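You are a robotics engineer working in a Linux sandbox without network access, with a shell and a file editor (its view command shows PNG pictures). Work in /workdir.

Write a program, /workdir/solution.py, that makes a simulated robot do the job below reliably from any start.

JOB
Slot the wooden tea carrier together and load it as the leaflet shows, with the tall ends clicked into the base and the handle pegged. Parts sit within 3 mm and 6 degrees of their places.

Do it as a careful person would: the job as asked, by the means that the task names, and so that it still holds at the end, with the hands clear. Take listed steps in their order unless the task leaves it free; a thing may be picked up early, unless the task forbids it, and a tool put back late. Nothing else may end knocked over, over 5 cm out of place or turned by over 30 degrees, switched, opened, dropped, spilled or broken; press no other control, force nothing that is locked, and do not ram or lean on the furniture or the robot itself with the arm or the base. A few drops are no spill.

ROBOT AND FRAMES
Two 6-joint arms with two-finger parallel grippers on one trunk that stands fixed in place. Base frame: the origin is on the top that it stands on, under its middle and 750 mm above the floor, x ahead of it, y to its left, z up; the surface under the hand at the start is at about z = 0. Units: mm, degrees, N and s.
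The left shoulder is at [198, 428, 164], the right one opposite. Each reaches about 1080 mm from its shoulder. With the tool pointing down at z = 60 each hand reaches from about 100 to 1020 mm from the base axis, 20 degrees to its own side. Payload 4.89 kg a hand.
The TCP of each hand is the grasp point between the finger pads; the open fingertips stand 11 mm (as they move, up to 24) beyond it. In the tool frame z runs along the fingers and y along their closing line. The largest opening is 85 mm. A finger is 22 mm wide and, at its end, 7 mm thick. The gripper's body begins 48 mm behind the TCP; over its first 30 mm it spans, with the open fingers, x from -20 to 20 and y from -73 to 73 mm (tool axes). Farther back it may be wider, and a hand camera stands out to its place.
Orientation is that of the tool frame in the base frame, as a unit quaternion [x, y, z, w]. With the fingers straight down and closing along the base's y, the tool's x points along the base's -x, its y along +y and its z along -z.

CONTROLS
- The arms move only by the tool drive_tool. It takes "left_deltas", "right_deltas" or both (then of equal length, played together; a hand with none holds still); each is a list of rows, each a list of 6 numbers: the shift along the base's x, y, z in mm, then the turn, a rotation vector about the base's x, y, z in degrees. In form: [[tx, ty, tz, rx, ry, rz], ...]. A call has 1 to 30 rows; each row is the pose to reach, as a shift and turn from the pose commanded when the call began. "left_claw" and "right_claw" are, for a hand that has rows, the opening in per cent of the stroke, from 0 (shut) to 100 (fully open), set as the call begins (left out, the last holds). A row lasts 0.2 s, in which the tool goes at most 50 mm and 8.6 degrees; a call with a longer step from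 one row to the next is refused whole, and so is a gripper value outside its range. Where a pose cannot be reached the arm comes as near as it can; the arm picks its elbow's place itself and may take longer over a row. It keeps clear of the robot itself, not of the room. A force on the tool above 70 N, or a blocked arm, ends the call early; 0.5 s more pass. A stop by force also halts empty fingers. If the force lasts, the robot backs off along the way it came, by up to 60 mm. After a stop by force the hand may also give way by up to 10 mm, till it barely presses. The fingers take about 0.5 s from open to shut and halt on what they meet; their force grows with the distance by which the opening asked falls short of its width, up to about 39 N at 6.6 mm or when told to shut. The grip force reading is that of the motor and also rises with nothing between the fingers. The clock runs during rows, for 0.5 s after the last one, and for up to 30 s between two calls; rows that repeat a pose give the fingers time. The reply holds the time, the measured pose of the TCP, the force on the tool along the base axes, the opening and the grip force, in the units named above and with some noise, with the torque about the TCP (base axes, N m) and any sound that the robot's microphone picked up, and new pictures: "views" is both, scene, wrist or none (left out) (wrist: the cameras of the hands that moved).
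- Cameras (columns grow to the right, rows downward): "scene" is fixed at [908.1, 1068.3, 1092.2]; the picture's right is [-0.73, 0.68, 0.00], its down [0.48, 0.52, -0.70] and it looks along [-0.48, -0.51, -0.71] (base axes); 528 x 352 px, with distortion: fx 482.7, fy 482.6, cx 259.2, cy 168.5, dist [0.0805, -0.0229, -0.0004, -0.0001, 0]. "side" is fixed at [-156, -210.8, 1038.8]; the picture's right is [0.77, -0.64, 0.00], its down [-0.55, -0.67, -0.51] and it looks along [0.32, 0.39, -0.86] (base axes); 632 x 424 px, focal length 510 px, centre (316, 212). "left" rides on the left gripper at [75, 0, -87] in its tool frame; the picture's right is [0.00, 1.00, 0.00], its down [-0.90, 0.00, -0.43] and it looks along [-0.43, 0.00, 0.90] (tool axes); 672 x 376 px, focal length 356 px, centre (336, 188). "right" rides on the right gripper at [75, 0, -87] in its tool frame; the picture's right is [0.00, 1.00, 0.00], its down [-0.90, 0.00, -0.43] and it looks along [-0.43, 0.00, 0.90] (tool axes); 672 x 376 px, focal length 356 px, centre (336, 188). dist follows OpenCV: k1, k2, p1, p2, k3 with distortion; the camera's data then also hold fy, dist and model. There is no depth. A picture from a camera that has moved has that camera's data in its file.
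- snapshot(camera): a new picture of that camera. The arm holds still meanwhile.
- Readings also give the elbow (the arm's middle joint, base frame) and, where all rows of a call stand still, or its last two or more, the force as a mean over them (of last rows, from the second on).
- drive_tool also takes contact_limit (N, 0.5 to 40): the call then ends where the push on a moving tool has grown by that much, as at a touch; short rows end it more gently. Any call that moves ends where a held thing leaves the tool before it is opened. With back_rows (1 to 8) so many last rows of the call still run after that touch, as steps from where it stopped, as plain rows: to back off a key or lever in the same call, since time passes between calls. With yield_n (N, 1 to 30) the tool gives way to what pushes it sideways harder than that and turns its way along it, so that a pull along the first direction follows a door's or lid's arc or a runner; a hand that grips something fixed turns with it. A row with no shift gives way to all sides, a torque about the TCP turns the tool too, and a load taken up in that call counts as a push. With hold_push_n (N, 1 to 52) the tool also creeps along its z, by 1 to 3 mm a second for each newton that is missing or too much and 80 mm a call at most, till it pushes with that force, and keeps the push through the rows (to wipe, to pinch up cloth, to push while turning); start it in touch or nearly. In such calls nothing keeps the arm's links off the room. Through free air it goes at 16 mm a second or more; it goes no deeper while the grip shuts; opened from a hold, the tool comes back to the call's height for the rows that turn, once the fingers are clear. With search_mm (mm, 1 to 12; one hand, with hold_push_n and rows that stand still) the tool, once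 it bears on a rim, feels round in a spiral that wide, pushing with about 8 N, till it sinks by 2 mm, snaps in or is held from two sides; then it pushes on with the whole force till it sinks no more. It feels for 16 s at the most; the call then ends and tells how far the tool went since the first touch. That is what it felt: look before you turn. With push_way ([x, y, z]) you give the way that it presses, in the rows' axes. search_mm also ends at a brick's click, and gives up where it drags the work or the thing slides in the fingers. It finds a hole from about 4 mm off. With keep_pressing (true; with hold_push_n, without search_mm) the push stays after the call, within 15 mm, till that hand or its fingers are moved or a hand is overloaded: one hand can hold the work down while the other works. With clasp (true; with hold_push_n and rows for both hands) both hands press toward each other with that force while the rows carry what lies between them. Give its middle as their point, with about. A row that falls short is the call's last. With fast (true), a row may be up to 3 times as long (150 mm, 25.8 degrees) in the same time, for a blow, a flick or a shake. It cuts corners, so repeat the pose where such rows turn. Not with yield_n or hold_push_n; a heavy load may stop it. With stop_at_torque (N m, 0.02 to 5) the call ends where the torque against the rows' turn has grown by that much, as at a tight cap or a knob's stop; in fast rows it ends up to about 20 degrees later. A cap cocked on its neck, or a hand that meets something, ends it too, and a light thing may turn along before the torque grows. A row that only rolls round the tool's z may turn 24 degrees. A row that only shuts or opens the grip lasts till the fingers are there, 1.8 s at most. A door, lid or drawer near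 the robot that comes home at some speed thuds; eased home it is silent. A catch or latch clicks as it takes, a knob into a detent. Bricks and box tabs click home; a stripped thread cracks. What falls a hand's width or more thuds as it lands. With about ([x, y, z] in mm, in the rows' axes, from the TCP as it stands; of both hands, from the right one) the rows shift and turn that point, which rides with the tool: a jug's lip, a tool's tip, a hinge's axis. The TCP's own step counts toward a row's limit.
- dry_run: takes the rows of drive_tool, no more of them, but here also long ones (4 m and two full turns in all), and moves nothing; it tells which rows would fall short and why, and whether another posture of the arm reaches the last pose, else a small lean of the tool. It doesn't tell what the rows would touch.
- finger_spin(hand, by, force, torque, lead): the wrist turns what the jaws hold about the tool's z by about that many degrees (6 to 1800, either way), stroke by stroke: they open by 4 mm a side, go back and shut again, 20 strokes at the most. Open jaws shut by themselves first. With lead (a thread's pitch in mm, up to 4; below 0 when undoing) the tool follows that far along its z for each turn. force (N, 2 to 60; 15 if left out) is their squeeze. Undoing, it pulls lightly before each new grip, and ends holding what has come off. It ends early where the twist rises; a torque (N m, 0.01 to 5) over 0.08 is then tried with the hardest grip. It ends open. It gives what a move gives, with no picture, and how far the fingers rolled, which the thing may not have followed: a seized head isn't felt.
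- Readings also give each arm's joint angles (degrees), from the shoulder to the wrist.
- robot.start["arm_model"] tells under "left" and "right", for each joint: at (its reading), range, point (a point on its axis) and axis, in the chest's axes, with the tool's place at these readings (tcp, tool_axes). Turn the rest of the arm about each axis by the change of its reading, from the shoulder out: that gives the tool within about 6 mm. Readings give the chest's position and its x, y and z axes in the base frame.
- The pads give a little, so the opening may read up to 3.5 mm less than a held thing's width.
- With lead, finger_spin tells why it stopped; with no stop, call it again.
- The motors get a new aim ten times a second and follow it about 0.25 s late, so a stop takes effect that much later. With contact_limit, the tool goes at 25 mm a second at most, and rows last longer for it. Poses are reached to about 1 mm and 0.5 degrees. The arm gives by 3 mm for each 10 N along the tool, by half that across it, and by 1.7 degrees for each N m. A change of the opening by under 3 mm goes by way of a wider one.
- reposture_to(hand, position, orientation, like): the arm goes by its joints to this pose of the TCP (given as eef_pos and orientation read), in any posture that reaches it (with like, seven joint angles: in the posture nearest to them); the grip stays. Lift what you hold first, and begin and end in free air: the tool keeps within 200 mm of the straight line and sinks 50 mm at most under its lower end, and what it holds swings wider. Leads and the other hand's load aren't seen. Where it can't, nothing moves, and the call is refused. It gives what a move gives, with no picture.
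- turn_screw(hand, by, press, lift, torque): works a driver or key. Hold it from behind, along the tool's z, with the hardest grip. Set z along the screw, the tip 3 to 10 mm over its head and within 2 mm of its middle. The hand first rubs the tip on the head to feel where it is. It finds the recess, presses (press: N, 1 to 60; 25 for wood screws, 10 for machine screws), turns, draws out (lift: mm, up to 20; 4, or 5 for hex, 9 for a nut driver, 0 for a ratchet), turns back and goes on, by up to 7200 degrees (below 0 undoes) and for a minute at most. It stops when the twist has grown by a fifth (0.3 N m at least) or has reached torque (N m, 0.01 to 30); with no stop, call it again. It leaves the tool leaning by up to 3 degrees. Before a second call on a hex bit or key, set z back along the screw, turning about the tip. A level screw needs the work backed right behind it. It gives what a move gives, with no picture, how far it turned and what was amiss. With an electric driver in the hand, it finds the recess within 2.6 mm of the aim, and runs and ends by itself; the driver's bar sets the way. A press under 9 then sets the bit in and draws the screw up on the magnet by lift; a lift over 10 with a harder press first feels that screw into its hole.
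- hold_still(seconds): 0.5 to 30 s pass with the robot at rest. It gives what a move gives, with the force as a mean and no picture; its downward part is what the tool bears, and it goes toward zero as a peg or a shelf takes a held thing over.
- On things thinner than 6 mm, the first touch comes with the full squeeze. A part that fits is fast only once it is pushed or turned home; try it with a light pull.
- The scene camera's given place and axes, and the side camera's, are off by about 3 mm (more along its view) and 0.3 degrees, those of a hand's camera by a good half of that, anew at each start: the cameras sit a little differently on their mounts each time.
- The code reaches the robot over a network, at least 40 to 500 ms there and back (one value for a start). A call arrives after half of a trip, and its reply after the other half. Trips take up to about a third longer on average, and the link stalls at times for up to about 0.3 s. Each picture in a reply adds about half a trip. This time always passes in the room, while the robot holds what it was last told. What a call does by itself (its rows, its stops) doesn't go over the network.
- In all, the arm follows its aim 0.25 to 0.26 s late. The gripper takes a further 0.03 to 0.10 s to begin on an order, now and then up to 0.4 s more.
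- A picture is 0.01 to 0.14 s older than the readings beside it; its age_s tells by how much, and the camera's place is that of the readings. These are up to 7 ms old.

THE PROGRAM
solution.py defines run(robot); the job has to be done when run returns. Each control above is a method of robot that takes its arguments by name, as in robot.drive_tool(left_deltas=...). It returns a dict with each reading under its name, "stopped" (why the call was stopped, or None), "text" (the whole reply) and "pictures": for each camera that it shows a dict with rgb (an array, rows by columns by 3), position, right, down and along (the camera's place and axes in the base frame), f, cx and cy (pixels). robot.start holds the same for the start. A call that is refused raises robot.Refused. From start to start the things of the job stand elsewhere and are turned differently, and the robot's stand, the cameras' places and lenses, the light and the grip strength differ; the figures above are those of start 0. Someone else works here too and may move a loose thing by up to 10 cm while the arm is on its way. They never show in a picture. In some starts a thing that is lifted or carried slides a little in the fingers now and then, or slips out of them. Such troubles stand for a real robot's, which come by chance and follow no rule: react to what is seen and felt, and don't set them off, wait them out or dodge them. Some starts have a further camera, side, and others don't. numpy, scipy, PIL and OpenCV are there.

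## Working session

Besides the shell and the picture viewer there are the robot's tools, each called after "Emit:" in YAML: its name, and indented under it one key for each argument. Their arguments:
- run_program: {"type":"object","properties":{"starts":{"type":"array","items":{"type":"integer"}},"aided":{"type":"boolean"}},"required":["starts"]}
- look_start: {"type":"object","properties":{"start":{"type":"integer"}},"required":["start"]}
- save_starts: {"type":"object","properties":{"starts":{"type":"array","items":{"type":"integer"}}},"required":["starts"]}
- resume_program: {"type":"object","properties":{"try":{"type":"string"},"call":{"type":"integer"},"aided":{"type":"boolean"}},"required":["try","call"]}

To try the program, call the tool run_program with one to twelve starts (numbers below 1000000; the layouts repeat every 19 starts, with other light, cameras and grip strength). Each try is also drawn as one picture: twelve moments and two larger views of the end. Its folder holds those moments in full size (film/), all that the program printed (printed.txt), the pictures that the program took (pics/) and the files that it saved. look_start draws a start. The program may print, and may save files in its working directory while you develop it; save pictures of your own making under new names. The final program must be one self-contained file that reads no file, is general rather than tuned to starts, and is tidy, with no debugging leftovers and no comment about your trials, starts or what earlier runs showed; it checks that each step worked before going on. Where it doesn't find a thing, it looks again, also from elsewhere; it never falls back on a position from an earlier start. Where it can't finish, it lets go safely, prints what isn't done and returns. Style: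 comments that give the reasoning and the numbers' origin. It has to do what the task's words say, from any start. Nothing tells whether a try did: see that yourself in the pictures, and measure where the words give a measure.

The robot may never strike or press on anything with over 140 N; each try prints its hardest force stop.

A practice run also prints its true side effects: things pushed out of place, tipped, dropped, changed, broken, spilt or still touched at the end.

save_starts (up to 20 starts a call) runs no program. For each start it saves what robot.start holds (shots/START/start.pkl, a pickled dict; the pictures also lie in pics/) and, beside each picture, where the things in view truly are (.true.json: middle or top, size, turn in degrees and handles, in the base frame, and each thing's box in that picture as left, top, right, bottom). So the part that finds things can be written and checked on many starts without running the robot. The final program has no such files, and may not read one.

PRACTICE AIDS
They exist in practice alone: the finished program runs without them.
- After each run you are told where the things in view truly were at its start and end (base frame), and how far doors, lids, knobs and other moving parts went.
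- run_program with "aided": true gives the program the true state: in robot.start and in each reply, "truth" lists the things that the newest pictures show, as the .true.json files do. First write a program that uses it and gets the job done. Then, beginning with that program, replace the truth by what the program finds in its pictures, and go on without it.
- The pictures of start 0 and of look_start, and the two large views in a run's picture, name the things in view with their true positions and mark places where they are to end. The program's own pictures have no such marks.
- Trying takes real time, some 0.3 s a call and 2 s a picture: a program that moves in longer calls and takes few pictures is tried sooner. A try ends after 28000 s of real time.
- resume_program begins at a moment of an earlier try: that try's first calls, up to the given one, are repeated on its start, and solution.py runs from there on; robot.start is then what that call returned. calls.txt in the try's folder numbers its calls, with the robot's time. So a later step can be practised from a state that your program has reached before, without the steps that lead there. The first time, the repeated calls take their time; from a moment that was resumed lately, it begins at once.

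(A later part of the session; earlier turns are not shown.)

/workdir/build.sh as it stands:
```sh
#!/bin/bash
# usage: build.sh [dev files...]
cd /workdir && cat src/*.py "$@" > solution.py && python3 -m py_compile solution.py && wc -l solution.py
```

```bash
cd /workdir; ./build.sh dev/log.py; cp -r src src_1930; cat dev/log.py; cat dev/drop.py; cat dev/off.py
```

```text
3036 solution.py


# ---- development log (not part of the final program) ----
import pickle, time, base64, zlib, io, traceback, builtins
np.set_printoptions(precision=1, suppress=True, linewidth=200)
LOG = None
def log(*a):
    global LOG
    LOG = LOG or open('log.txt', 'a')
    builtins.print(*a, file=LOG, flush=True)
def print(*a):
    log('>>', *a)
    if a[0].startswith('Giving up'): log(traceback.format_exc())
    if 'is in its place' not in a[0] and SAID.get(a[0][:40], 0) < 2: builtins.print(f'#{Counting.it.n}', a[0][:110])
    SAID[a[0][:40]] = SAID.get(a[0][:40], 0) + 1
SAID = {}
def pp(T): return np.r_[T[:3,3],Rotation.from_matrix(T[:3,:3]).as_euler('ZYX',degrees=True)].round(1)
class Counting:
    def __init__(s, robot, n=0): s.r, s.n, s.start, s.Refused, s.seen = robot, n, robot.start, robot.Refused, {}; Counting.it = s; s.t0 = time.time(); s.truths = {}
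    def __getattr__(s, name):
        f = getattr(s.r, name)
        def call(**k):
            out = f(**k); s.n += 1; s.last = out
            if name != 'snapshot':
                a = 'left' if 'left_deltas' in k else 'right'
                extra = [l for l in out['text'].splitlines() if ':' not in l[:24] or l.startswith(('heard', 'stopped', 'note'))]
                log(f'   #{s.n} t{out["time_s"]:.0f}', a[0], len(k[a + '_deltas']), {q: v for q, v in k.items() if 'deltas' not in q} or '', np.array(out[a + '_eef_pos']), 'F', np.array(out[a + '_force']), 'gap', out[a + '_finger_gap'], *extra)
            else:
                log(f'   #{s.n} snap', k['camera'])
                if out.get('truth'): s.truths[s.n] = out['truth']; pickle.dump(out['truth'], open(f'truth_{s.n}.pkl', 'wb'))
            return out
        return call
def _named():
    g = {k: v for k, v in globals().items() if isinstance(v, (type, Shape, Thing)) and getattr(v, '__module__', None) == Thing.__module__}
    return g
def save_state(job):
    ids = {id(v): k for k, v in _named().items()}; ids[id(job.rig.robot)] = 'ROBOT'
    class P(pickle.Pickler):
        def persistent_id(s, o): return ids.get(id(o))
    pics = {k: {q: v for q, v in p.items() if q != 'rgb'} for k, p in job.rig.robot.start['pictures'].items()}
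    with open(f'state_{job.rig.robot.n}.pkl', 'wb') as f: P(f).dump((job, pics))
def load_state(robot, data):
    g = dict(_named(), ROBOT=robot)
    class U(pickle.Unpickler):
        def persistent_load(s, k): return g[k]
    job, pics = U(io.BytesIO(data)).load()
    robot.start = dict(robot.start, pictures={k: dict(p, rgb=np.zeros((376, 672, 3), np.uint8)) for k, p in pics.items()})
    return job
def shot(view, members, things, name, s=2):
    im = cv2.resize(view.rgb[:, :, ::-1], None, fx=s, fy=s, interpolation=cv2.INTER_CUBIC)
    P, _, _ = edges_in(view, list(members), things)
    for p in (view.project(P) + .5) * s - .5: cv2.circle(im, tuple(np.round(p * 8).astype(int)), 6, (0, 255, 0), -1, cv2.LINE_AA, 3)
    cv2.imwrite(name + '.jpg', im[::-1, ::-1])
def wrapped(cls, name):
    def deco(g):
        f = getattr(cls, name); setattr(cls, name, lambda *a, **k: g(f, *a, **k))
    return deco
@wrapped(Job, 'step')
def _(f, s):
    Counting.it.job = s; save_state(s); log(f'== step at #{s.rig.robot.n} real {time.time() - s.rig.robot.t0:.0f}s cpu {time.process_time():.0f}s'); return f(s)
@wrapped(Hands, 'grasp')
def _(f, s, plan, r):
    log('GRASP', plan.thing.name, pp(plan.thing.pose), plan.arm.name, 'grip', pp(plan.grip.tool), *(('to', plan.place.host.name, pp(plan.place.at), 'drop', plan.place.drop) if plan.place else ['rough']))
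    h = f(s, plan, r); log(' grasped at', pp(plan.thing.pose), 'hold off', untwist(h @ plan.grip.tool)); return h
def dump(name, obj):
    ids = {id(v): k for k, v in _named().items()}; ids[id(Counting.it)] = 'ROBOT'
    class P(pickle.Pickler):
        def persistent_id(s, o): return ids.get(id(o))
    with open(name + '.pkl', 'wb') as f: P(f).dump(obj)
View.__getstate__ = lambda s: {k: v for k, v in s.__dict__.items() if k not in ('rgb', 'light', 'field')}
def _copy_view(s): v = object.__new__(View); v.__dict__.update(s.__dict__); return v
View.__copy__ = _copy_view
@wrapped(Eyes, 'look')
def _(f, s, arm):
    v = f(s, arm); v.call = s.rig.robot.n; v.position = np.array(s.rig.robot.last['pictures'][arm.name]['position']); return v
def truth_line(thing, views):
    "true offset of a thing from the base, beside the believed one"
    ts = [t for v in views for t in Counting.it.truths.get(v.call, ())]
    base = [t for t in ts if t['name'] == 'grooved base']; b = [t for t in Counting.it.job.rig.things if t.shape is BASE][0]
    ts = [t for t in ts if thing.name.split()[-1] in t['name'].split()[1:] and norm(np.array(t['centre']) - thing.middle) < 30]
    if not ts or not base: return ''
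    t = min(ts, key=lambda t: norm(np.array(t['centre']) - thing.middle))
    R = pose(yaw=yaw_of(b.pose))[:3, :3]
    true = R.T @ (np.array(t['centre']) - base[-1]['centre']); mine = R.T @ (thing.middle - b.middle)
    return f"TRUE {true} tilt {t['tilt']} yaw {wrap(t['yaw'] - base[-1]['yaw'], 180):.0f} mine-true {mine - true} tilt {tilt_of(thing.pose):.1f}"
@wrapped(Hands, 'measure')
def _(f, s, plan, views, **k):
    dump(f'm{s.rig.robot.n}', (s, plan, views, k))
    g, h = plan.arm.grip, plan.place.host.pose; f(s, plan, views, **k); T = s.rig.things
    log(f' measured m{s.rig.robot.n}', plan.thing.name, len(views), 'slip', untwist(plan.arm.grip @ inv(g)), 'host', untwist(inv(h) @ plan.place.host.pose)[[0, 1, 2, 5]], 'sup', np.array([100 * support([v], [plan.thing], T) for v in views]).astype(int), 'goal', pp(inv(plan.goal) @ plan.thing.pose), truth_line(plan.thing, views))
    for k, v in enumerate(views): shot(v, plan.place.host.group + [plan.thing], T, f'm{s.rig.robot.n}_{k}')
for _name in ('lower', 'slide', 'peg'):
    @wrapped(Hands, _name)
    def _(f, s, plan, _name=_name):
        ok = f(s, plan); log(' ', _name, ok, pp(inv(plan.goal) @ plan.thing.pose)); return ok
@wrapped(Hands, 'peg_top')
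def _(f, s, plan):
    h = f(s, plan); log(' peg top', round(h, 1)); return h
@wrapped(Job, 'error_of')
def _(f, s, thing, views):
    dump(f'c{s.rig.robot.n}_{thing.name[:3]}', (s, thing, views))
    e = f(s, thing, views)
    log(f' error c{s.rig.robot.n}', thing.name, len(views), None if e is None else round(e, 2), pp(inv(s.carrier[0].pose @ s.places[thing]) @ thing.pose)[:4], 'sup', round(support(views, [thing], s.rig.things), 2), truth_line(thing, views))
    for k, v in enumerate(views): shot(v, s.carrier, s.rig.things, f'c{s.rig.robot.n}_{k}')
    return e
@wrapped(Job, 'mend')
def _(f, s, thing):
    print(f'mend {thing.name} {s.errors.get(thing, 0):.2f}'); f(s, thing)
@wrapped(Eyes, 'confirm')
def _(f, s, group, views, *a):
    b = group[0].pose; ok = f(s, group, views, *a)
    log(' confirm', group[0].name, ok, untwist(inv(b) @ group[0].pose)[[0, 1, 5]], round(support(views, group, s.rig.things), 2)); return ok
def truth_near(thing, views):
    ts = [t for v in views for t in Counting.it.truths.get(v.call, ()) if thing.name.split()[-1] in t['name'].split()[1:] and 'rack' not in t['name']]
    t = min(ts, key=lambda t: norm(np.array(t['centre']) - thing.middle) - 300 * (t['tilt'] > 8), default=None)
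    return t and f"TRUE {t['centre']} tilt {t['tilt']} yaw {t['yaw']} mine-true {thing.middle - t['centre']}"
_fit_fallen = fit_fallen
def fit_fallen(views, thing, things, region, random):
    name = f'f{Counting.it.n}'; dump(name, (thing, things, views, region)); t0 = time.process_time()
    score = _fit_fallen(views, thing, things, region, random)
    log(' fallen', name, thing.name, len(views), f'score {score:.2f} cpu {time.process_time() - t0:.0f}', thing.middle, f'tilt {tilt_of(thing.pose):.0f}', truth_near(thing, views))
    for k, v in enumerate(views[:3]): shot(v, [thing], things, f'{name}_{k}')
    return score
@wrapped(Hands, 'hand_over')
def _(f, s, give, take):
    log('HANDOVER', give.thing.name, pp(give.goal), 'taker grip', pp(take.grip.tool)); f(s, give, take)
@wrapped(Eyes, 'survey')
def _(f, s):
    f(s)
    for t in s.rig.things:
        if t is t.group[0]: log(' found', t.name, pp(t.pose))
    for a in s.rig.arms: log(' eye', a.name, untwist(a.eye), round(a.level, 1))
_run = run
def run(robot):
    if 'BLOB' in globals():
        robot = Counting(robot, CALL); job = load_state(robot, zlib.decompress(base64.b64decode(BLOB))); job.rig.read(robot.start)
        Eyes.survey = lambda s: None
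        globals()['Job'] = lambda robot: job
    else:
        robot = Counting(robot)
    try: _run(robot)
    finally: log(f'== end at #{robot.n} real {time.time() - robot.t0:.0f}s cpu {time.process_time():.0f}s')

# ---- practice only: short jobs in which every part is dropped once ----
DROPPED, COUNT, DROPS = set(), {}, []
@wrapped(Rig, 'drive')
def _(f, s, arm, poses, opening=None, **o):
    t = arm.held
    if t and t not in DROPPED and t.shape in DROPS and opening is None:
        left = COUNT.setdefault(t, int(DICE.integers(3, 50)))
        COUNT[t] -= len(poses)
        if COUNT[t] <= 0 or o:
            DROPPED.add(t)
            if left > 0 and not o: f(s, arm, poses[:left])
            log('DROP', t.name, t.middle); builtins.print(f'#{Counting.it.n} drop {t.name} z{t.middle[2]:.0f}')
            s.robot.drive_tool(**{arm.name + '_deltas': [[0] * 6] * 3, arm.name + '_claw': min(100, (arm.gap + 25) / .85)})
            f(s, arm, [arm.aim] * 4, 0)
            log('STILL HELD'); return f(s, arm, [arm.aim])
    return f(s, arm, poses, opening, **o)
GONE = []
@wrapped(Job, 'loose')
def _(f, s, shape): return [t for t in f(s, shape) if t not in GONE]
@wrapped(Job, 'work')
def _(f, s):
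    global DICE, PATIENCE
    PATIENCE = 5
    DICE = np.random.default_rng(int(s.rig.robot.start['pictures']['left']['rgb'].sum()))
    s.eyes.survey(); Eyes.survey = lambda s: None; s.inspected = True
    menus = MENUS if 'MENUS' in globals() else [([TALL_END] * 2 + [CROSS] * 2, BOARDS), ([CROSS] * 2 + [CENTRE] + [RAIL] * 2, (CENTRE, RAIL)), ([CUP, POT, CREAMER, LID], CROCKERY), ([TALL_END] * 2 + [BAR, PEG, PEG], (BAR, PEG))]
    ORDER[:], DROPS[:] = menus[DICE.integers(len(menus))]
    if BAR not in ORDER: Job.roomy = lambda s, spare: True
    while s.to_do():
        try: f(s)
        except Exception as e:
            log(traceback.format_exc()); print(f'ABANDON {e}'); shape = s.to_do()[0]; ORDER.remove(shape)
            GONE.extend(t for t in DROPPED if t not in s.carrier); s.lost.clear()
            if s.holder: s.finish()
            if s.holder or shape in (BAR, POT): return
"offline access to logged states and dumps: job=state(run,call); obj=undump(run,name)"
import warnings; warnings.simplefilter('ignore')
import os; os.environ['OMP_NUM_THREADS']='1'
exec(open('/workdir/dev/vt.py').read())
import io, re
def _un(run, name):
    n=int(run.split('start')[1]); rb=FakeRobot(n%19)
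    g={k:v for k,v in globals().items() if isinstance(v,(type,Shape,Thing))}; g['ROBOT']=rb
    class U(pickle.Unpickler):
        def persistent_load(s,k): return g[k]
    return U(open(f'/workdir/runs/{run}/{name}.pkl','rb')).load()
def state(run, call): return _un(run,f'state_{call}')[0]
_pics={}
def revive(run, v):
    if run not in _pics: _pics[run]={f[:-5]+'.png':np.array((lambda p:p.get('camera',p))(json.load(open(f)))['position']) for f in glob.glob(f'/workdir/runs/{run}/pics/*.json') if '.true' not in f}
    c=[f for f,p in _pics[run].items() if norm(p-v.position)<0.3]
    f=min(c,key=lambda f:abs(int(f.split('/')[-1].split('_')[0])-v.call))
    v.rgb=cv2.imread(f)[:,:,::-1].copy(); v.light=LINEAR[v.rgb]; v.field=edge_field(v.rgb); v.file=f
def undump(run, name):
    o=_un(run,name)
    for v in o[2]: revive(run,v)
    return o
def truth_at(run, call): return load(f'/workdir/runs/{run}/truth_{call}.pkl')
def views_of(run, first=0, last=10**6, rig=None):
    "the hand pictures of a run as Views (arm gaps open), by call number"
    n=int(run.split('start')[1]); rb=FakeRobot(n%19); rig=rig or Rig(rb); views={}
    for a in rig.arms: a.tool=moved(a.tool,(420-a.tool[2,3])*Z); a.q=a.solve(a.tool)[0]
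    for f in sorted(glob.glob(f'/workdir/runs/{run}/pics/*.png')):
        k=int(f.split('/')[-1].split('_')[0])
        if k==0 or k>last: continue
        arm=[a for a in rig.arms if a.name in f.split('/')[-1]][0]
        p=dict(rb.start['pictures'][arm.name]); p.update(pic_of(f))
        arm.tool=camera_pose(p)@inv(arm.lens); arm.q=arm.solve(arm.tool)[0]
        if k>=first: views[k]=View(arm,rig.other(arm),p)
    return rig,views
```

Emit:
run_program:
  starts: [65,66,67,68,69,70,71,72,73,74,75,76]
  aided: true

```text
start 65: the program ran to its end; ended at 1317 s after 688 calls; force stops 0; side effects: none; picture: runs/033_start65/film.png
truly, at the start (base frame, mm): grooved base middle [179.0, 215.0, 9.0], turned 178.0 degrees; cross board middle [345.0, 475.0, 31.0], turned -90.0 degrees; cross board middle [345.0, 435.0, 31.0], turned -90.0 degrees; centre board middle [378.0, -152.0, 26.0], turned -89.0 degrees; side rail middle [418.0, -151.0, 26.0], turned -89.0 degrees; side rail middle [458.0, -150.0, 26.0], turned -89.0 degrees; handle bar middle [392.0, 656.0, 31.0], turned -1.0 degrees; locking peg middle [218.0, 370.0, 25.0], turned -175.0 degrees; locking peg middle [495.0, 562.0, 7.0], turned 3.0 degrees; flowered tea cup middle [370.0, 92.0, 34.0], turned -152.0 degrees; flowered tea cup middle [296.0, -143.0, 34.0], turned -90.0 degrees; flowered tea cup middle [165.0, -67.0, 34.0], turned -44.0 degrees; flowered tea cup middle [563.0, -85.0, 34.0], turned 73.0 degrees; steel creamer middle [114.0, 35.0, 37.0], turned -170.0 degrees; blue sugar pot middle [202.0, -236.0, 29.0], turned 46.0 degrees; blue pot lid middle [378.0, 311.0, 14.0], turned -53.0 degrees
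truly, at the end (base frame, mm): grooved base middle [151.0, 202.0, 9.0], turned -158.0 degrees; cross board middle [186.0, 216.0, 34.0], turned -158.0 degrees; cross board middle [116.0, 188.0, 34.0], turned -158.0 degrees; centre board middle [150.0, 202.0, 39.0], turned -158.0 degrees; side rail middle [179.0, 133.0, 39.0], turned -158.0 degrees; side rail middle [124.0, 271.0, 39.0], turned 22.0 degrees; handle bar middle [150.0, 201.0, 122.0], turned -158.0 degrees; locking peg middle [30.0, 152.0, 130.0], turned 176.0 degrees; locking peg middle [271.0, 250.0, 130.0], turned -10.0 degrees; flowered tea cup middle [236.0, 196.0, 52.0], turned -163.0 degrees; flowered tea cup middle [94.0, 139.0, 52.0], turned -69.0 degrees; flowered tea cup middle [67.0, 207.0, 52.0], turned 8.0 degrees; flowered tea cup middle [209.0, 264.0, 52.0], turned 65.0 degrees; steel creamer middle [137.0, 236.0, 55.0], turned -158.0 degrees; blue sugar pot middle [165.0, 167.0, 47.0], turned 25.0 degrees; blue pot lid middle [165.0, 167.0, 83.0], turned -32.0 degrees
solution.py:2950: UserWarning: Gimbal lock detected. Setting third angle to zero since it is not possible to uniquely determine all angles.
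  f = getattr(cls, name); setattr(cls, name, lambda *a, **k: g(f, *a, **k))
#100 The carrier is drawn to where the arms have room.
#688 The carrier is assembled and loaded.

start 66: the program ran to its end; ended at 1398 s after 909 calls; force stops 0; side effects: none; picture: runs/033_start66/film.png
truly, at the start (base frame, mm): grooved base middle [293.0, 81.0, 9.0], turned -6.0 degrees; cross board middle [381.0, 387.0, 31.0], turned -91.0 degrees; cross board middle [380.0, 347.0, 31.0], turned -91.0 degrees; centre board middle [372.0, -206.0, 26.0], turned -95.0 degrees; side rail middle [412.0, -209.0, 26.0], turned -95.0 degrees; side rail middle [451.0, -213.0, 26.0], turned -95.0 degrees; handle bar middle [340.0, 527.0, 31.0], turned -1.0 degrees; locking peg middle [166.0, 220.0, 25.0], turned -71.0 degrees; locking peg middle [473.0, 575.0, 25.0], turned 99.0 degrees; flowered tea cup middle [194.0, -100.0, 34.0], turned 99.0 degrees; flowered tea cup middle [137.0, -236.0, 34.0], turned 69.0 degrees; flowered tea cup middle [291.0, -123.0, 34.0], turned -4.0 degrees; flowered tea cup middle [638.0, -206.0, 34.0], turned -180.0 degrees; steel creamer middle [232.0, -230.0, 37.0], turned 176.0 degrees; blue sugar pot middle [225.0, -318.0, 29.0], turned -85.0 degrees; blue pot lid middle [79.0, 228.0, 14.0], turned -24.0 degrees
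truly, at the end (base frame, mm): grooved base middle [292.0, 74.0, 9.0], turned -3.0 degrees; cross board middle [330.0, 72.0, 34.0], turned 177.0 degrees; cross board middle [254.0, 77.0, 34.0], turned 177.0 degrees; centre board middle [292.0, 75.0, 39.0], turned -3.0 degrees; side rail middle [288.0, 0.0, 39.0], turned -3.0 degrees; side rail middle [297.0, 148.0, 39.0], turned -3.0 degrees; handle bar middle [292.0, 74.0, 122.0], turned 177.0 degrees; locking peg middle [162.0, 82.0, 130.0], turned -120.0 degrees; locking peg middle [422.0, 67.0, 130.0], turned -11.0 degrees; flowered tea cup middle [219.0, 115.0, 52.0], turned 82.0 degrees; flowered tea cup middle [371.0, 106.0, 52.0], turned 49.0 degrees; flowered tea cup middle [366.0, 34.0, 52.0], turned -13.0 degrees; flowered tea cup middle [214.0, 42.0, 52.0], turned -138.0 degrees; steel creamer middle [290.0, 36.0, 55.0], turned -3.0 degrees; blue sugar pot middle [295.0, 111.0, 47.0], turned -43.0 degrees; blue pot lid middle [294.0, 111.0, 83.0], turned -57.0 degrees
#652 mend cup 0.58
#882 mend lid 0.58
#909 The carrier is assembled and loaded.

start 67: the program ran to its end; ended at 1140 s after 719 calls; force stops 0; side effects: none; picture: runs/033_start67/film.png
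truly, at the start (base frame, mm): grooved base middle [295.0, 200.0, 9.0], turned -90.0 degrees; cross board middle [324.0, 464.0, 31.0], turned -82.0 degrees; cross board middle [329.0, 424.0, 31.0], turned -82.0 degrees; centre board middle [382.0, -97.0, 26.0], turned -83.0 degrees; side rail middle [422.0, -92.0, 26.0], turned -83.0 degrees; side rail middle [462.0, -87.0, 26.0], turned -83.0 degrees; handle bar middle [337.0, 619.0, 31.0], turned 0.0 degrees; locking peg middle [246.0, 710.0, 25.0], turned 108.0 degrees; locking peg middle [296.0, 684.0, 25.0], turned -20.0 degrees; flowered tea cup middle [82.0, 86.0, 34.0], turned -173.0 degrees; flowered tea cup middle [104.0, -72.0, 34.0], turned -58.0 degrees; flowered tea cup middle [79.0, 189.0, 34.0], turned 166.0 degrees; flowered tea cup middle [284.0, -63.0, 34.0], turned 18.0 degrees; steel creamer middle [142.0, -210.0, 37.0], turned 103.0 degrees; blue sugar pot middle [443.0, 185.0, 29.0], turned -17.0 degrees; blue pot lid middle [64.0, 303.0, 14.0], turned 79.0 degrees
truly, at the end (base frame, mm): grooved base middle [294.0, 199.0, 9.0], turned -91.0 degrees; cross board middle [293.0, 161.0, 34.0], turned -91.0 degrees; cross board middle [294.0, 237.0, 34.0], turned -91.0 degrees; centre board middle [294.0, 199.0, 39.0], turned -91.0 degrees; side rail middle [220.0, 201.0, 39.0], turned -91.0 degrees; side rail middle [368.0, 198.0, 39.0], turned -91.0 degrees; handle bar middle [294.0, 200.0, 122.0], turned 89.0 degrees; locking peg middle [292.0, 71.0, 130.0], turned 47.0 degrees; locking peg middle [294.0, 331.0, 130.0], turned -80.0 degrees; flowered tea cup middle [259.0, 275.0, 52.0], turned -97.0 degrees; flowered tea cup middle [255.0, 122.0, 52.0], turned 178.0 degrees; flowered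 tea cup middle [331.0, 122.0, 52.0], turned -120.0 degrees; flowered tea cup middle [333.0, 274.0, 52.0], turned 94.0 degrees; steel creamer middle [257.0, 200.0, 55.0], turned -89.0 degrees; blue sugar pot middle [331.0, 198.0, 47.0], turned 19.0 degrees; blue pot lid middle [331.0, 198.0, 83.0], turned -178.0 degrees
#282 Trouble: the right hand fell short of [ 196. -242.  642.].
#688 mend lid 0.79
#719 The carrier is assembled and loaded.

start 68: the program ran to its end; ended at 1509 s after 818 calls; force stops 0; side effects: none; picture: runs/033_start68/film.png
truly, at the start (base frame, mm): grooved base middle [175.0, 143.0, 9.0], turned 98.0 degrees; cross board middle [313.0, 410.0, 31.0], turned -93.0 degrees; cross board middle [311.0, 370.0, 31.0], turned -93.0 degrees; centre board middle [342.0, -157.0, 26.0], turned -96.0 degrees; side rail middle [382.0, -161.0, 26.0], turned -96.0 degrees; side rail middle [421.0, -166.0, 26.0], turned -96.0 degrees; handle bar middle [328.0, 566.0, 31.0], turned 1.0 degrees; locking peg middle [103.0, 524.0, 25.0], turned 63.0 degrees; locking peg middle [270.0, 620.0, 25.0], turned -176.0 degrees; flowered tea cup middle [-10.0, -110.0, 34.0], turned -111.0 degrees; flowered tea cup middle [241.0, -64.0, 34.0], turned -86.0 degrees; flowered tea cup middle [365.0, 69.0, 34.0], turned 47.0 degrees; flowered tea cup middle [152.0, -154.0, 34.0], turned -100.0 degrees; steel creamer middle [117.0, -276.0, 37.0], turned 156.0 degrees; blue sugar pot middle [204.0, -293.0, 29.0], turned -104.0 degrees; blue pot lid middle [-67.0, 222.0, 14.0], turned 83.0 degrees
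truly, at the end (base frame, mm): grooved base middle [184.0, 132.0, 9.0], turned 59.0 degrees; cross board middle [165.0, 99.0, 34.0], turned -121.0 degrees; cross board middle [204.0, 165.0, 34.0], turned -121.0 degrees; centre board middle [184.0, 133.0, 39.0], turned 59.0 degrees; side rail middle [121.0, 170.0, 39.0], turned -121.0 degrees; side rail middle [248.0, 94.0, 39.0], turned -121.0 degrees; handle bar middle [185.0, 133.0, 122.0], turned 59.0 degrees; locking peg middle [119.0, 21.0, 130.0], turned -99.0 degrees; locking peg middle [251.0, 245.0, 130.0], turned 108.0 degrees; flowered tea cup middle [114.0, 86.0, 52.0], turned -92.0 degrees; flowered tea cup middle [255.0, 178.0, 52.0], turned -26.0 degrees; flowered tea cup middle [193.0, 216.0, 52.0], turned 46.0 degrees; flowered tea cup middle [177.0, 48.0, 52.0], turned -70.0 degrees; steel creamer middle [152.0, 151.0, 55.0], turned -122.0 degrees; blue sugar pot middle [217.0, 112.0, 47.0], turned -115.0 degrees; blue pot lid middle [217.0, 113.0, 83.0], turned 144.0 degrees
#82 The carrier is drawn to where the arms have room.
#229 Trouble: the side rail slipped out of the left hand.
#273 The side rail is handed over.
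#573 mend cup 0.92
#702 mend sugar pot 0.71
#773 Trouble: the left hand fell short of [-68. 223.  36.].
#818 The carrier is assembled and loaded.

start 69: the program ran to its end; ended at 747 s after 435 calls; force stops 0; side effects: none; picture: runs/033_start69/film.png
truly, at the start (base frame, mm): grooved base middle [350.0, 216.0, 9.0], turned 96.0 degrees; cross board middle [345.0, 475.0, 31.0], turned -90.0 degrees; cross board middle [345.0, 435.0, 31.0], turned -90.0 degrees; centre board middle [379.0, -133.0, 26.0], turned -91.0 degrees; side rail middle [419.0, -134.0, 26.0], turned -91.0 degrees; side rail middle [459.0, -135.0, 26.0], turned -91.0 degrees; handle bar middle [279.0, 637.0, 31.0], turned -4.0 degrees; locking peg middle [181.0, 333.0, 25.0], turned -102.0 degrees; locking peg middle [468.0, 549.0, 25.0], turned -80.0 degrees; flowered tea cup middle [109.0, 284.0, 34.0], turned -128.0 degrees; flowered tea cup middle [125.0, -98.0, 34.0], turned -12.0 degrees; flowered tea cup middle [189.0, 179.0, 34.0], turned -177.0 degrees; flowered tea cup middle [165.0, 66.0, 34.0], turned -132.0 degrees; steel creamer middle [78.0, -194.0, 37.0], turned 29.0 degrees; blue sugar pot middle [278.0, -104.0, 29.0], turned 85.0 degrees; blue pot lid middle [61.0, 160.0, 14.0], turned -44.0 degrees
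truly, at the end (base frame, mm): grooved base middle [346.0, 214.0, 9.0], turned 96.0 degrees; cross board middle [349.0, 176.0, 34.0], turned -84.0 degrees; cross board middle [342.0, 252.0, 34.0], turned -84.0 degrees; centre board middle [345.0, 214.0, 39.0], turned -84.0 degrees; side rail middle [272.0, 206.0, 39.0], turned -84.0 degrees; side rail middle [419.0, 222.0, 39.0], turned -84.0 degrees; handle bar middle [346.0, 213.0, 122.0], turned -85.0 degrees; locking peg middle [358.0, 84.0, 130.0], turned -111.0 degrees; locking peg middle [495.0, 355.0, 8.0], turned -178.0 degrees; flowered tea cup middle [109.0, 284.0, 34.0], turned -128.0 degrees; flowered tea cup middle [125.0, -98.0, 34.0], turned -12.0 degrees; flowered tea cup middle [189.0, 179.0, 34.0], turned -177.0 degrees; flowered tea cup middle [165.0, 66.0, 34.0], turned -132.0 degrees; steel creamer middle [78.0, -194.0, 37.0], turned 29.0 degrees; blue sugar pot middle [278.0, -104.0, 29.0], turned 85.0 degrees; blue pot lid middle [61.0, 160.0, 14.0], turned -44.0 degrees
#391 Trouble: the peg slipped out of the left hand.
#435 Trouble: no hand can bring the peg to its place.
#435 Trouble: no hand can bring the peg to its place.
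#435 Giving up: no hand can bring the peg to its place.
#435 Not done: peg not in its place, cup not in its place, cup not in its place, cup not in its place, cup not in i

start 70: the program ran to its end; ended at 1625 s after 888 calls; force stops 0; side effects: none; picture: runs/033_start70/film.png
truly, at the start (base frame, mm): grooved base middle [265.0, 52.0, 9.0], turned 11.0 degrees; cross board middle [334.0, 303.0, 31.0], turned -94.0 degrees; cross board middle [331.0, 263.0, 31.0], turned -94.0 degrees; centre board middle [339.0, -225.0, 26.0], turned -95.0 degrees; side rail middle [379.0, -228.0, 26.0], turned -95.0 degrees; side rail middle [419.0, -232.0, 26.0], turned -95.0 degrees; handle bar middle [269.0, 499.0, 31.0], turned -19.0 degrees; locking peg middle [-3.0, 281.0, 25.0], turned 106.0 degrees; locking peg middle [40.0, 67.0, 25.0], turned 89.0 degrees; flowered tea cup middle [57.0, -84.0, 34.0], turned 92.0 degrees; flowered tea cup middle [79.0, -172.0, 34.0], turned -165.0 degrees; flowered tea cup middle [-63.0, -265.0, 34.0], turned -92.0 degrees; flowered tea cup middle [256.0, -278.0, 34.0], turned 57.0 degrees; steel creamer middle [236.0, -395.0, 37.0], turned 95.0 degrees; blue sugar pot middle [135.0, -265.0, 29.0], turned -89.0 degrees; blue pot lid middle [-45.0, 178.0, 14.0], turned -77.0 degrees
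truly, at the end (base frame, mm): grooved base middle [248.0, 87.0, 9.0], turned -12.0 degrees; cross board middle [285.0, 80.0, 34.0], turned -12.0 degrees; cross board middle [211.0, 95.0, 34.0], turned -12.0 degrees; centre board middle [248.0, 88.0, 39.0], turned -11.0 degrees; side rail middle [233.0, 15.0, 39.0], turned -12.0 degrees; side rail middle [262.0, 160.0, 39.0], turned -12.0 degrees; handle bar middle [248.0, 88.0, 122.0], turned 168.0 degrees; locking peg middle [120.0, 114.0, 130.0], turned 168.0 degrees; locking peg middle [375.0, 62.0, 130.0], turned 3.0 degrees; flowered tea cup middle [330.0, 108.0, 52.0], turned 51.0 degrees; flowered tea cup middle [315.0, 36.0, 52.0], turned -144.0 degrees; flowered tea cup middle [166.0, 66.0, 52.0], turned -177.0 degrees; flowered tea cup middle [182.0, 139.0, 52.0], turned 90.0 degrees; steel creamer middle [240.0, 51.0, 55.0], turned -11.0 degrees; blue sugar pot middle [254.0, 122.0, 47.0], turned -58.0 degrees; blue pot lid middle [255.0, 123.0, 83.0], turned -28.0 degrees
#77 The carrier is drawn to where the arms have room.
#95 The carrier is drawn to where the arms have room.
#659 Trouble: the creamer is not where it was.
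#700 mend creamer 0.74
#728 mend creamer 0.70
#808 mend lid 1.15
#836 mend lid 0.64
#867 mend handle bar 0.63
#888 The carrier is assembled and loaded.

start 71: the program ran to its end; ended at 1552 s after 839 calls; force stops 0; side effects: none; picture: runs/033_start71/film.png
truly, at the start (base frame, mm): grooved base middle [252.0, 162.0, 9.0], turned -8.0 degrees; cross board middle [325.0, 426.0, 31.0], turned -90.0 degrees; cross board middle [325.0, 386.0, 31.0], turned -90.0 degrees; centre board middle [334.0, -191.0, 26.0], turned -87.0 degrees; side rail middle [374.0, -189.0, 26.0], turned -87.0 degrees; side rail middle [414.0, -187.0, 26.0], turned -87.0 degrees; handle bar middle [316.0, 574.0, 31.0], turned -1.0 degrees; locking peg middle [11.0, 229.0, 25.0], turned 175.0 degrees; locking peg middle [197.0, 426.0, 25.0], turned -113.0 degrees; flowered tea cup middle [201.0, -45.0, 34.0], turned 125.0 degrees; flowered tea cup middle [217.0, -250.0, 34.0], turned -71.0 degrees; flowered tea cup middle [-10.0, -230.0, 34.0], turned 96.0 degrees; flowered tea cup middle [96.0, -111.0, 34.0], turned -79.0 degrees; steel creamer middle [88.0, -264.0, 37.0], turned -61.0 degrees; blue sugar pot middle [201.0, -157.0, 29.0], turned -164.0 degrees; blue pot lid middle [36.0, 99.0, 14.0], turned -163.0 degrees
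truly, at the end (base frame, mm): grooved base middle [250.0, 163.0, 9.0], turned -8.0 degrees; cross board middle [288.0, 158.0, 34.0], turned 172.0 degrees; cross board middle [213.0, 168.0, 34.0], turned 172.0 degrees; centre board middle [251.0, 163.0, 39.0], turned -8.0 degrees; side rail middle [261.0, 236.0, 39.0], turned -8.0 degrees; side rail middle [241.0, 90.0, 39.0], turned -8.0 degrees; handle bar middle [250.0, 163.0, 122.0], turned 172.0 degrees; locking peg middle [379.0, 146.0, 130.0], turned 61.0 degrees; locking peg middle [121.0, 180.0, 130.0], turned -91.0 degrees; flowered tea cup middle [322.0, 117.0, 52.0], turned 87.0 degrees; flowered tea cup middle [170.0, 137.0, 52.0], turned -54.0 degrees; flowered tea cup middle [181.0, 210.0, 52.0], turned 59.0 degrees; flowered tea cup middle [330.0, 190.0, 52.0], turned -173.0 degrees; steel creamer middle [244.0, 126.0, 55.0], turned -7.0 degrees; blue sugar pot middle [255.0, 199.0, 47.0], turned -113.0 degrees; blue pot lid middle [256.0, 199.0, 83.0], turned -156.0 degrees
#74 Trouble: the tall end slipped out of the left hand.
#117 Trouble: the tall end is nowhere to be seen.
#401 mend handle bar 0.63
#571 Trouble: the cup is not where it was.
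#654 Trouble: the cup slipped out of the left hand.
#655 Trouble: the left hand was stopped on its way: stopped in row 1 (left hand): the held thing left the tool; the
#814 mend lid 0.64
#839 The carrier is assembled and loaded.

start 72: the program ran to its end; ended at 1537 s after 832 calls; force stops 0; side effects: none; picture: runs/033_start72/film.png
truly, at the start (base frame, mm): grooved base middle [295.0, 200.0, 9.0], turned -90.0 degrees; cross board middle [387.0, 475.0, 31.0], turned -98.0 degrees; cross board middle [382.0, 435.0, 31.0], turned -98.0 degrees; centre board middle [385.0, -101.0, 26.0], turned -96.0 degrees; side rail middle [425.0, -105.0, 26.0], turned -96.0 degrees; side rail middle [464.0, -109.0, 26.0], turned -96.0 degrees; handle bar middle [325.0, 620.0, 31.0], turned 0.0 degrees; locking peg middle [102.0, 270.0, 25.0], turned 158.0 degrees; locking peg middle [461.0, 329.0, 25.0], turned -134.0 degrees; flowered tea cup middle [122.0, 217.0, 34.0], turned 178.0 degrees; flowered tea cup middle [211.0, 13.0, 34.0], turned -107.0 degrees; flowered tea cup middle [465.0, 263.0, 34.0], turned 176.0 degrees; flowered tea cup middle [206.0, -295.0, 34.0], turned 113.0 degrees; steel creamer middle [87.0, 88.0, 37.0], turned 103.0 degrees; blue sugar pot middle [220.0, -84.0, 29.0], turned -141.0 degrees; blue pot lid middle [294.0, 726.0, 14.0], turned 57.0 degrees
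truly, at the end (base frame, mm): grooved base middle [295.0, 200.0, 9.0], turned -90.0 degrees; cross board middle [294.0, 163.0, 34.0], turned -90.0 degrees; cross board middle [295.0, 239.0, 34.0], turned -90.0 degrees; centre board middle [294.0, 201.0, 39.0], turned -90.0 degrees; side rail middle [220.0, 201.0, 39.0], turned -90.0 degrees; side rail middle [369.0, 201.0, 39.0], turned -90.0 degrees; handle bar middle [295.0, 200.0, 122.0], turned -90.0 degrees; locking peg middle [296.0, 71.0, 130.0], turned 129.0 degrees; locking peg middle [294.0, 330.0, 130.0], turned -103.0 degrees; flowered tea cup middle [258.0, 125.0, 52.0], turned -136.0 degrees; flowered tea cup middle [259.0, 276.0, 52.0], turned -45.0 degrees; flowered tea cup middle [332.0, 277.0, 52.0], turned -167.0 degrees; flowered tea cup middle [331.0, 125.0, 52.0], turned 173.0 degrees; steel creamer middle [251.0, 205.0, 55.0], turned -90.0 degrees; blue sugar pot middle [331.0, 201.0, 47.0], turned -140.0 degrees; blue pot lid middle [332.0, 200.0, 83.0], turned -18.0 degrees
#322 mend handle bar 0.78
#546 mend cup 0.72
#640 mend creamer 0.74
#668 mend creamer 2.57
#695 mend creamer 2.17
#766 mend lid 0.62
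#805 mend cup 0.57
#832 Not done: creamer off its place.

start 73: the program ran to its end; ended at 1289 s after 773 calls; force stops 0; side effects: none; picture: runs/033_start73/film.png
truly, at the start (base frame, mm): grooved base middle [302.0, 202.0, 9.0], turned 177.0 degrees; cross board middle [277.0, 429.0, 31.0], turned -94.0 degrees; cross board middle [274.0, 389.0, 31.0], turned -94.0 degrees; centre board middle [326.0, -163.0, 26.0], turned -90.0 degrees; side rail middle [366.0, -163.0, 26.0], turned -90.0 degrees; side rail middle [406.0, -163.0, 26.0], turned -90.0 degrees; handle bar middle [273.0, 573.0, 31.0], turned 2.0 degrees; locking peg middle [1.0, 284.0, 25.0], turned -38.0 degrees; locking peg middle [419.0, 375.0, 25.0], turned 112.0 degrees; flowered tea cup middle [200.0, 40.0, 34.0], turned 88.0 degrees; flowered tea cup middle [367.0, 32.0, 34.0], turned 7.0 degrees; flowered tea cup middle [481.0, -235.0, 34.0], turned 28.0 degrees; flowered tea cup middle [84.0, -300.0, 34.0], turned 155.0 degrees; steel creamer middle [244.0, -136.0, 37.0], turned -133.0 degrees; blue sugar pot middle [152.0, -127.0, 29.0], turned 139.0 degrees; blue pot lid middle [147.0, 641.0, 14.0], turned 88.0 degrees
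truly, at the end (base frame, mm): grooved base middle [301.0, 188.0, 9.0], turned 176.0 degrees; cross board middle [339.0, 185.0, 34.0], turned 175.0 degrees; cross board middle [263.0, 190.0, 34.0], turned -5.0 degrees; centre board middle [301.0, 188.0, 39.0], turned -4.0 degrees; side rail middle [307.0, 262.0, 39.0], turned -4.0 degrees; side rail middle [295.0, 113.0, 39.0], turned -4.0 degrees; handle bar middle [301.0, 188.0, 122.0], turned 175.0 degrees; locking peg middle [431.0, 177.0, 130.0], turned 33.0 degrees; locking peg middle [171.0, 198.0, 130.0], turned 34.0 degrees; flowered tea cup middle [222.0, 156.0, 52.0], turned 5.0 degrees; flowered tea cup middle [374.0, 145.0, 52.0], turned -29.0 degrees; flowered tea cup middle [379.0, 218.0, 52.0], turned 54.0 degrees; flowered tea cup middle [228.0, 230.0, 52.0], turned -178.0 degrees; steel creamer middle [298.0, 150.0, 55.0], turned -4.0 degrees; blue sugar pot middle [303.0, 225.0, 47.0], turned 166.0 degrees; blue pot lid middle [303.0, 224.0, 83.0], turned 144.0 degrees
#79 The carrier is drawn to where the arms have room.
#486 Trouble: the cup is not where it was.
#677 Trouble: the left hand fell short of [146. 643.  37.].
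#719 mend lid 0.85
#754 mend handle bar 0.64
#773 The carrier is assembled and loaded.

start 74: the program ran to its end; ended at 1326 s after 711 calls; force stops 0; side effects: none; picture: runs/033_start74/film.png
truly, at the start (base frame, mm): grooved base middle [341.0, 10.0, 9.0], turned 22.0 degrees; cross board middle [275.0, 269.0, 31.0], turned -89.0 degrees; cross board middle [276.0, 229.0, 31.0], turned -89.0 degrees; centre board middle [390.0, -285.0, 26.0], turned -89.0 degrees; side rail middle [430.0, -284.0, 26.0], turned -89.0 degrees; side rail middle [470.0, -283.0, 26.0], turned -89.0 degrees; handle bar middle [360.0, 415.0, 31.0], turned -1.0 degrees; locking peg middle [135.0, 204.0, 25.0], turned -14.0 degrees; locking peg middle [129.0, 33.0, 25.0], turned 58.0 degrees; flowered tea cup middle [63.0, -182.0, 34.0], turned -90.0 degrees; flowered tea cup middle [210.0, -229.0, 34.0], turned 2.0 degrees; flowered tea cup middle [224.0, -395.0, 34.0], turned -10.0 degrees; flowered tea cup middle [591.0, -274.0, 34.0], turned 137.0 degrees; steel creamer middle [273.0, -495.0, 37.0], turned 129.0 degrees; blue sugar pot middle [161.0, -500.0, 29.0], turned -123.0 degrees; blue pot lid middle [333.0, 519.0, 14.0], turned 111.0 degrees
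truly, at the end (base frame, mm): grooved base middle [340.0, 8.0, 9.0], turned 21.0 degrees; cross board middle [375.0, 22.0, 34.0], turned -159.0 degrees; cross board middle [304.0, -6.0, 34.0], turned -159.0 degrees; centre board middle [340.0, 8.0, 39.0], turned -159.0 degrees; side rail middle [367.0, -60.0, 39.0], turned 21.0 degrees; side rail middle [313.0, 77.0, 39.0], turned 21.0 degrees; handle bar middle [340.0, 8.0, 122.0], turned 21.0 degrees; locking peg middle [461.0, 55.0, 130.0], turned 83.0 degrees; locking peg middle [219.0, -39.0, 130.0], turned 80.0 degrees; flowered tea cup middle [398.0, 71.0, 52.0], turned -114.0 degrees; flowered tea cup middle [256.0, 16.0, 52.0], turned 50.0 degrees; flowered tea cup middle [423.0, 1.0, 52.0], turned -79.0 degrees; flowered tea cup middle [283.0, -53.0, 52.0], turned 157.0 degrees; steel creamer middle [326.0, 43.0, 55.0], turned -161.0 degrees; blue sugar pot middle [353.0, -26.0, 47.0], turned -149.0 degrees; blue pot lid middle [353.0, -26.0, 83.0], turned 118.0 degrees
#437 Trouble: the cup is not where it was.
#516 Trouble: the right hand fell short of [ 249. -390.   76.].
#687 mend creamer 0.63
#711 The carrier is assembled and loaded.

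start 75: the program ran to its end; ended at 1485 s after 950 calls; force stops 0; side effects: none; picture: runs/033_start75/film.png
truly, at the start (base frame, mm): grooved base middle [295.0, 150.0, 9.0], turned -90.0 degrees; cross board middle [339.0, 409.0, 31.0], turned -93.0 degrees; cross board middle [337.0, 369.0, 31.0], turned -93.0 degrees; centre board middle [305.0, -171.0, 26.0], turned -88.0 degrees; side rail middle [345.0, -169.0, 26.0], turned -88.0 degrees; side rail middle [385.0, -168.0, 26.0], turned -88.0 degrees; handle bar middle [268.0, 563.0, 31.0], turned -2.0 degrees; locking peg middle [167.0, 295.0, 25.0], turned 177.0 degrees; locking peg middle [376.0, 651.0, 25.0], turned 14.0 degrees; flowered tea cup middle [459.0, 107.0, 34.0], turned -13.0 degrees; flowered tea cup middle [200.0, -51.0, 34.0], turned 121.0 degrees; flowered tea cup middle [134.0, 141.0, 34.0], turned 79.0 degrees; flowered tea cup middle [509.0, -169.0, 34.0], turned -53.0 degrees; steel creamer middle [210.0, -242.0, 37.0], turned 66.0 degrees; blue sugar pot middle [52.0, 133.0, 29.0], turned -171.0 degrees; blue pot lid middle [51.0, 241.0, 14.0], turned 1.0 degrees
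truly, at the end (base frame, mm): grooved base middle [280.0, 148.0, 9.0], turned -93.0 degrees; cross board middle [278.0, 110.0, 34.0], turned -93.0 degrees; cross board middle [282.0, 186.0, 34.0], turned -93.0 degrees; centre board middle [280.0, 148.0, 39.0], turned -93.0 degrees; side rail middle [206.0, 152.0, 39.0], turned -93.0 degrees; side rail middle [354.0, 144.0, 39.0], turned -93.0 degrees; handle bar middle [281.0, 148.0, 122.0], turned -93.0 degrees; locking peg middle [289.0, 277.0, 130.0], turned 72.0 degrees; locking peg middle [273.0, 18.0, 130.0], turned -49.0 degrees; flowered tea cup middle [321.0, 221.0, 52.0], turned -61.0 degrees; flowered tea cup middle [238.0, 74.0, 52.0], turned 135.0 degrees; flowered tea cup middle [312.0, 70.0, 52.0], turned 16.0 degrees; flowered tea cup middle [248.0, 225.0, 52.0], turned -12.0 degrees; steel creamer middle [243.0, 150.0, 55.0], turned -93.0 degrees; blue sugar pot middle [317.0, 146.0, 47.0], turned 173.0 degrees; blue pot lid middle [317.0, 146.0, 83.0], turned -16.0 degrees
#792 mend cup 1.19
#931 mend handle bar 0.99
#950 The carrier is assembled and loaded.

start 76: the program ran to its end; ended at 1655 s after 867 calls; force stops 0; side effects: none; picture: runs/033_start76/film.png
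truly, at the start (base frame, mm): grooved base middle [302.0, 192.0, 9.0], turned -91.0 degrees; cross board middle [357.0, 466.0, 31.0], turned -101.0 degrees; cross board middle [350.0, 427.0, 31.0], turned -101.0 degrees; centre board middle [400.0, -144.0, 26.0], turned -91.0 degrees; side rail middle [440.0, -145.0, 26.0], turned -91.0 degrees; side rail middle [480.0, -146.0, 26.0], turned -91.0 degrees; handle bar middle [335.0, 623.0, 31.0], turned 0.0 degrees; locking peg middle [192.0, 395.0, 25.0], turned 162.0 degrees; locking peg middle [148.0, 664.0, 25.0], turned -89.0 degrees; flowered tea cup middle [62.0, 114.0, 34.0], turned 114.0 degrees; flowered tea cup middle [150.0, -116.0, 34.0], turned 163.0 degrees; flowered tea cup middle [103.0, 213.0, 34.0], turned 177.0 degrees; flowered tea cup middle [290.0, -8.0, 34.0], turned 3.0 degrees; steel creamer middle [177.0, -272.0, 37.0], turned -113.0 degrees; blue sugar pot middle [311.0, -220.0, 29.0], turned 146.0 degrees; blue pot lid middle [70.0, 561.0, 14.0], turned -144.0 degrees
truly, at the end (base frame, mm): grooved base middle [305.0, 192.0, 9.0], turned -92.0 degrees; cross board middle [304.0, 154.0, 34.0], turned -92.0 degrees; cross board middle [306.0, 230.0, 34.0], turned -92.0 degrees; centre board middle [305.0, 192.0, 39.0], turned -92.0 degrees; side rail middle [231.0, 195.0, 39.0], turned -91.0 degrees; side rail middle [379.0, 190.0, 39.0], turned -92.0 degrees; handle bar middle [306.0, 193.0, 122.0], turned -92.0 degrees; locking peg middle [302.0, 63.0, 130.0], turned 73.0 degrees; locking peg middle [310.0, 323.0, 130.0], turned 163.0 degrees; flowered tea cup middle [266.0, 116.0, 52.0], turned 147.0 degrees; flowered tea cup middle [270.0, 270.0, 52.0], turned 178.0 degrees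; flowered tea cup middle [344.0, 267.0, 52.0], turned -167.0 degrees; flowered tea cup middle [339.0, 115.0, 52.0], turned 78.0 degrees; steel creamer middle [268.0, 194.0, 55.0], turned -91.0 degrees; blue sugar pot middle [343.0, 192.0, 47.0], turned 175.0 degrees; blue pot lid middle [342.0, 192.0, 83.0], turned -161.0 degrees
#794 Trouble: the left hand fell short of [ 75. 566.  40.].
#845 mend handle bar 1.27
#867 The carrier is assembled and loaded.
```

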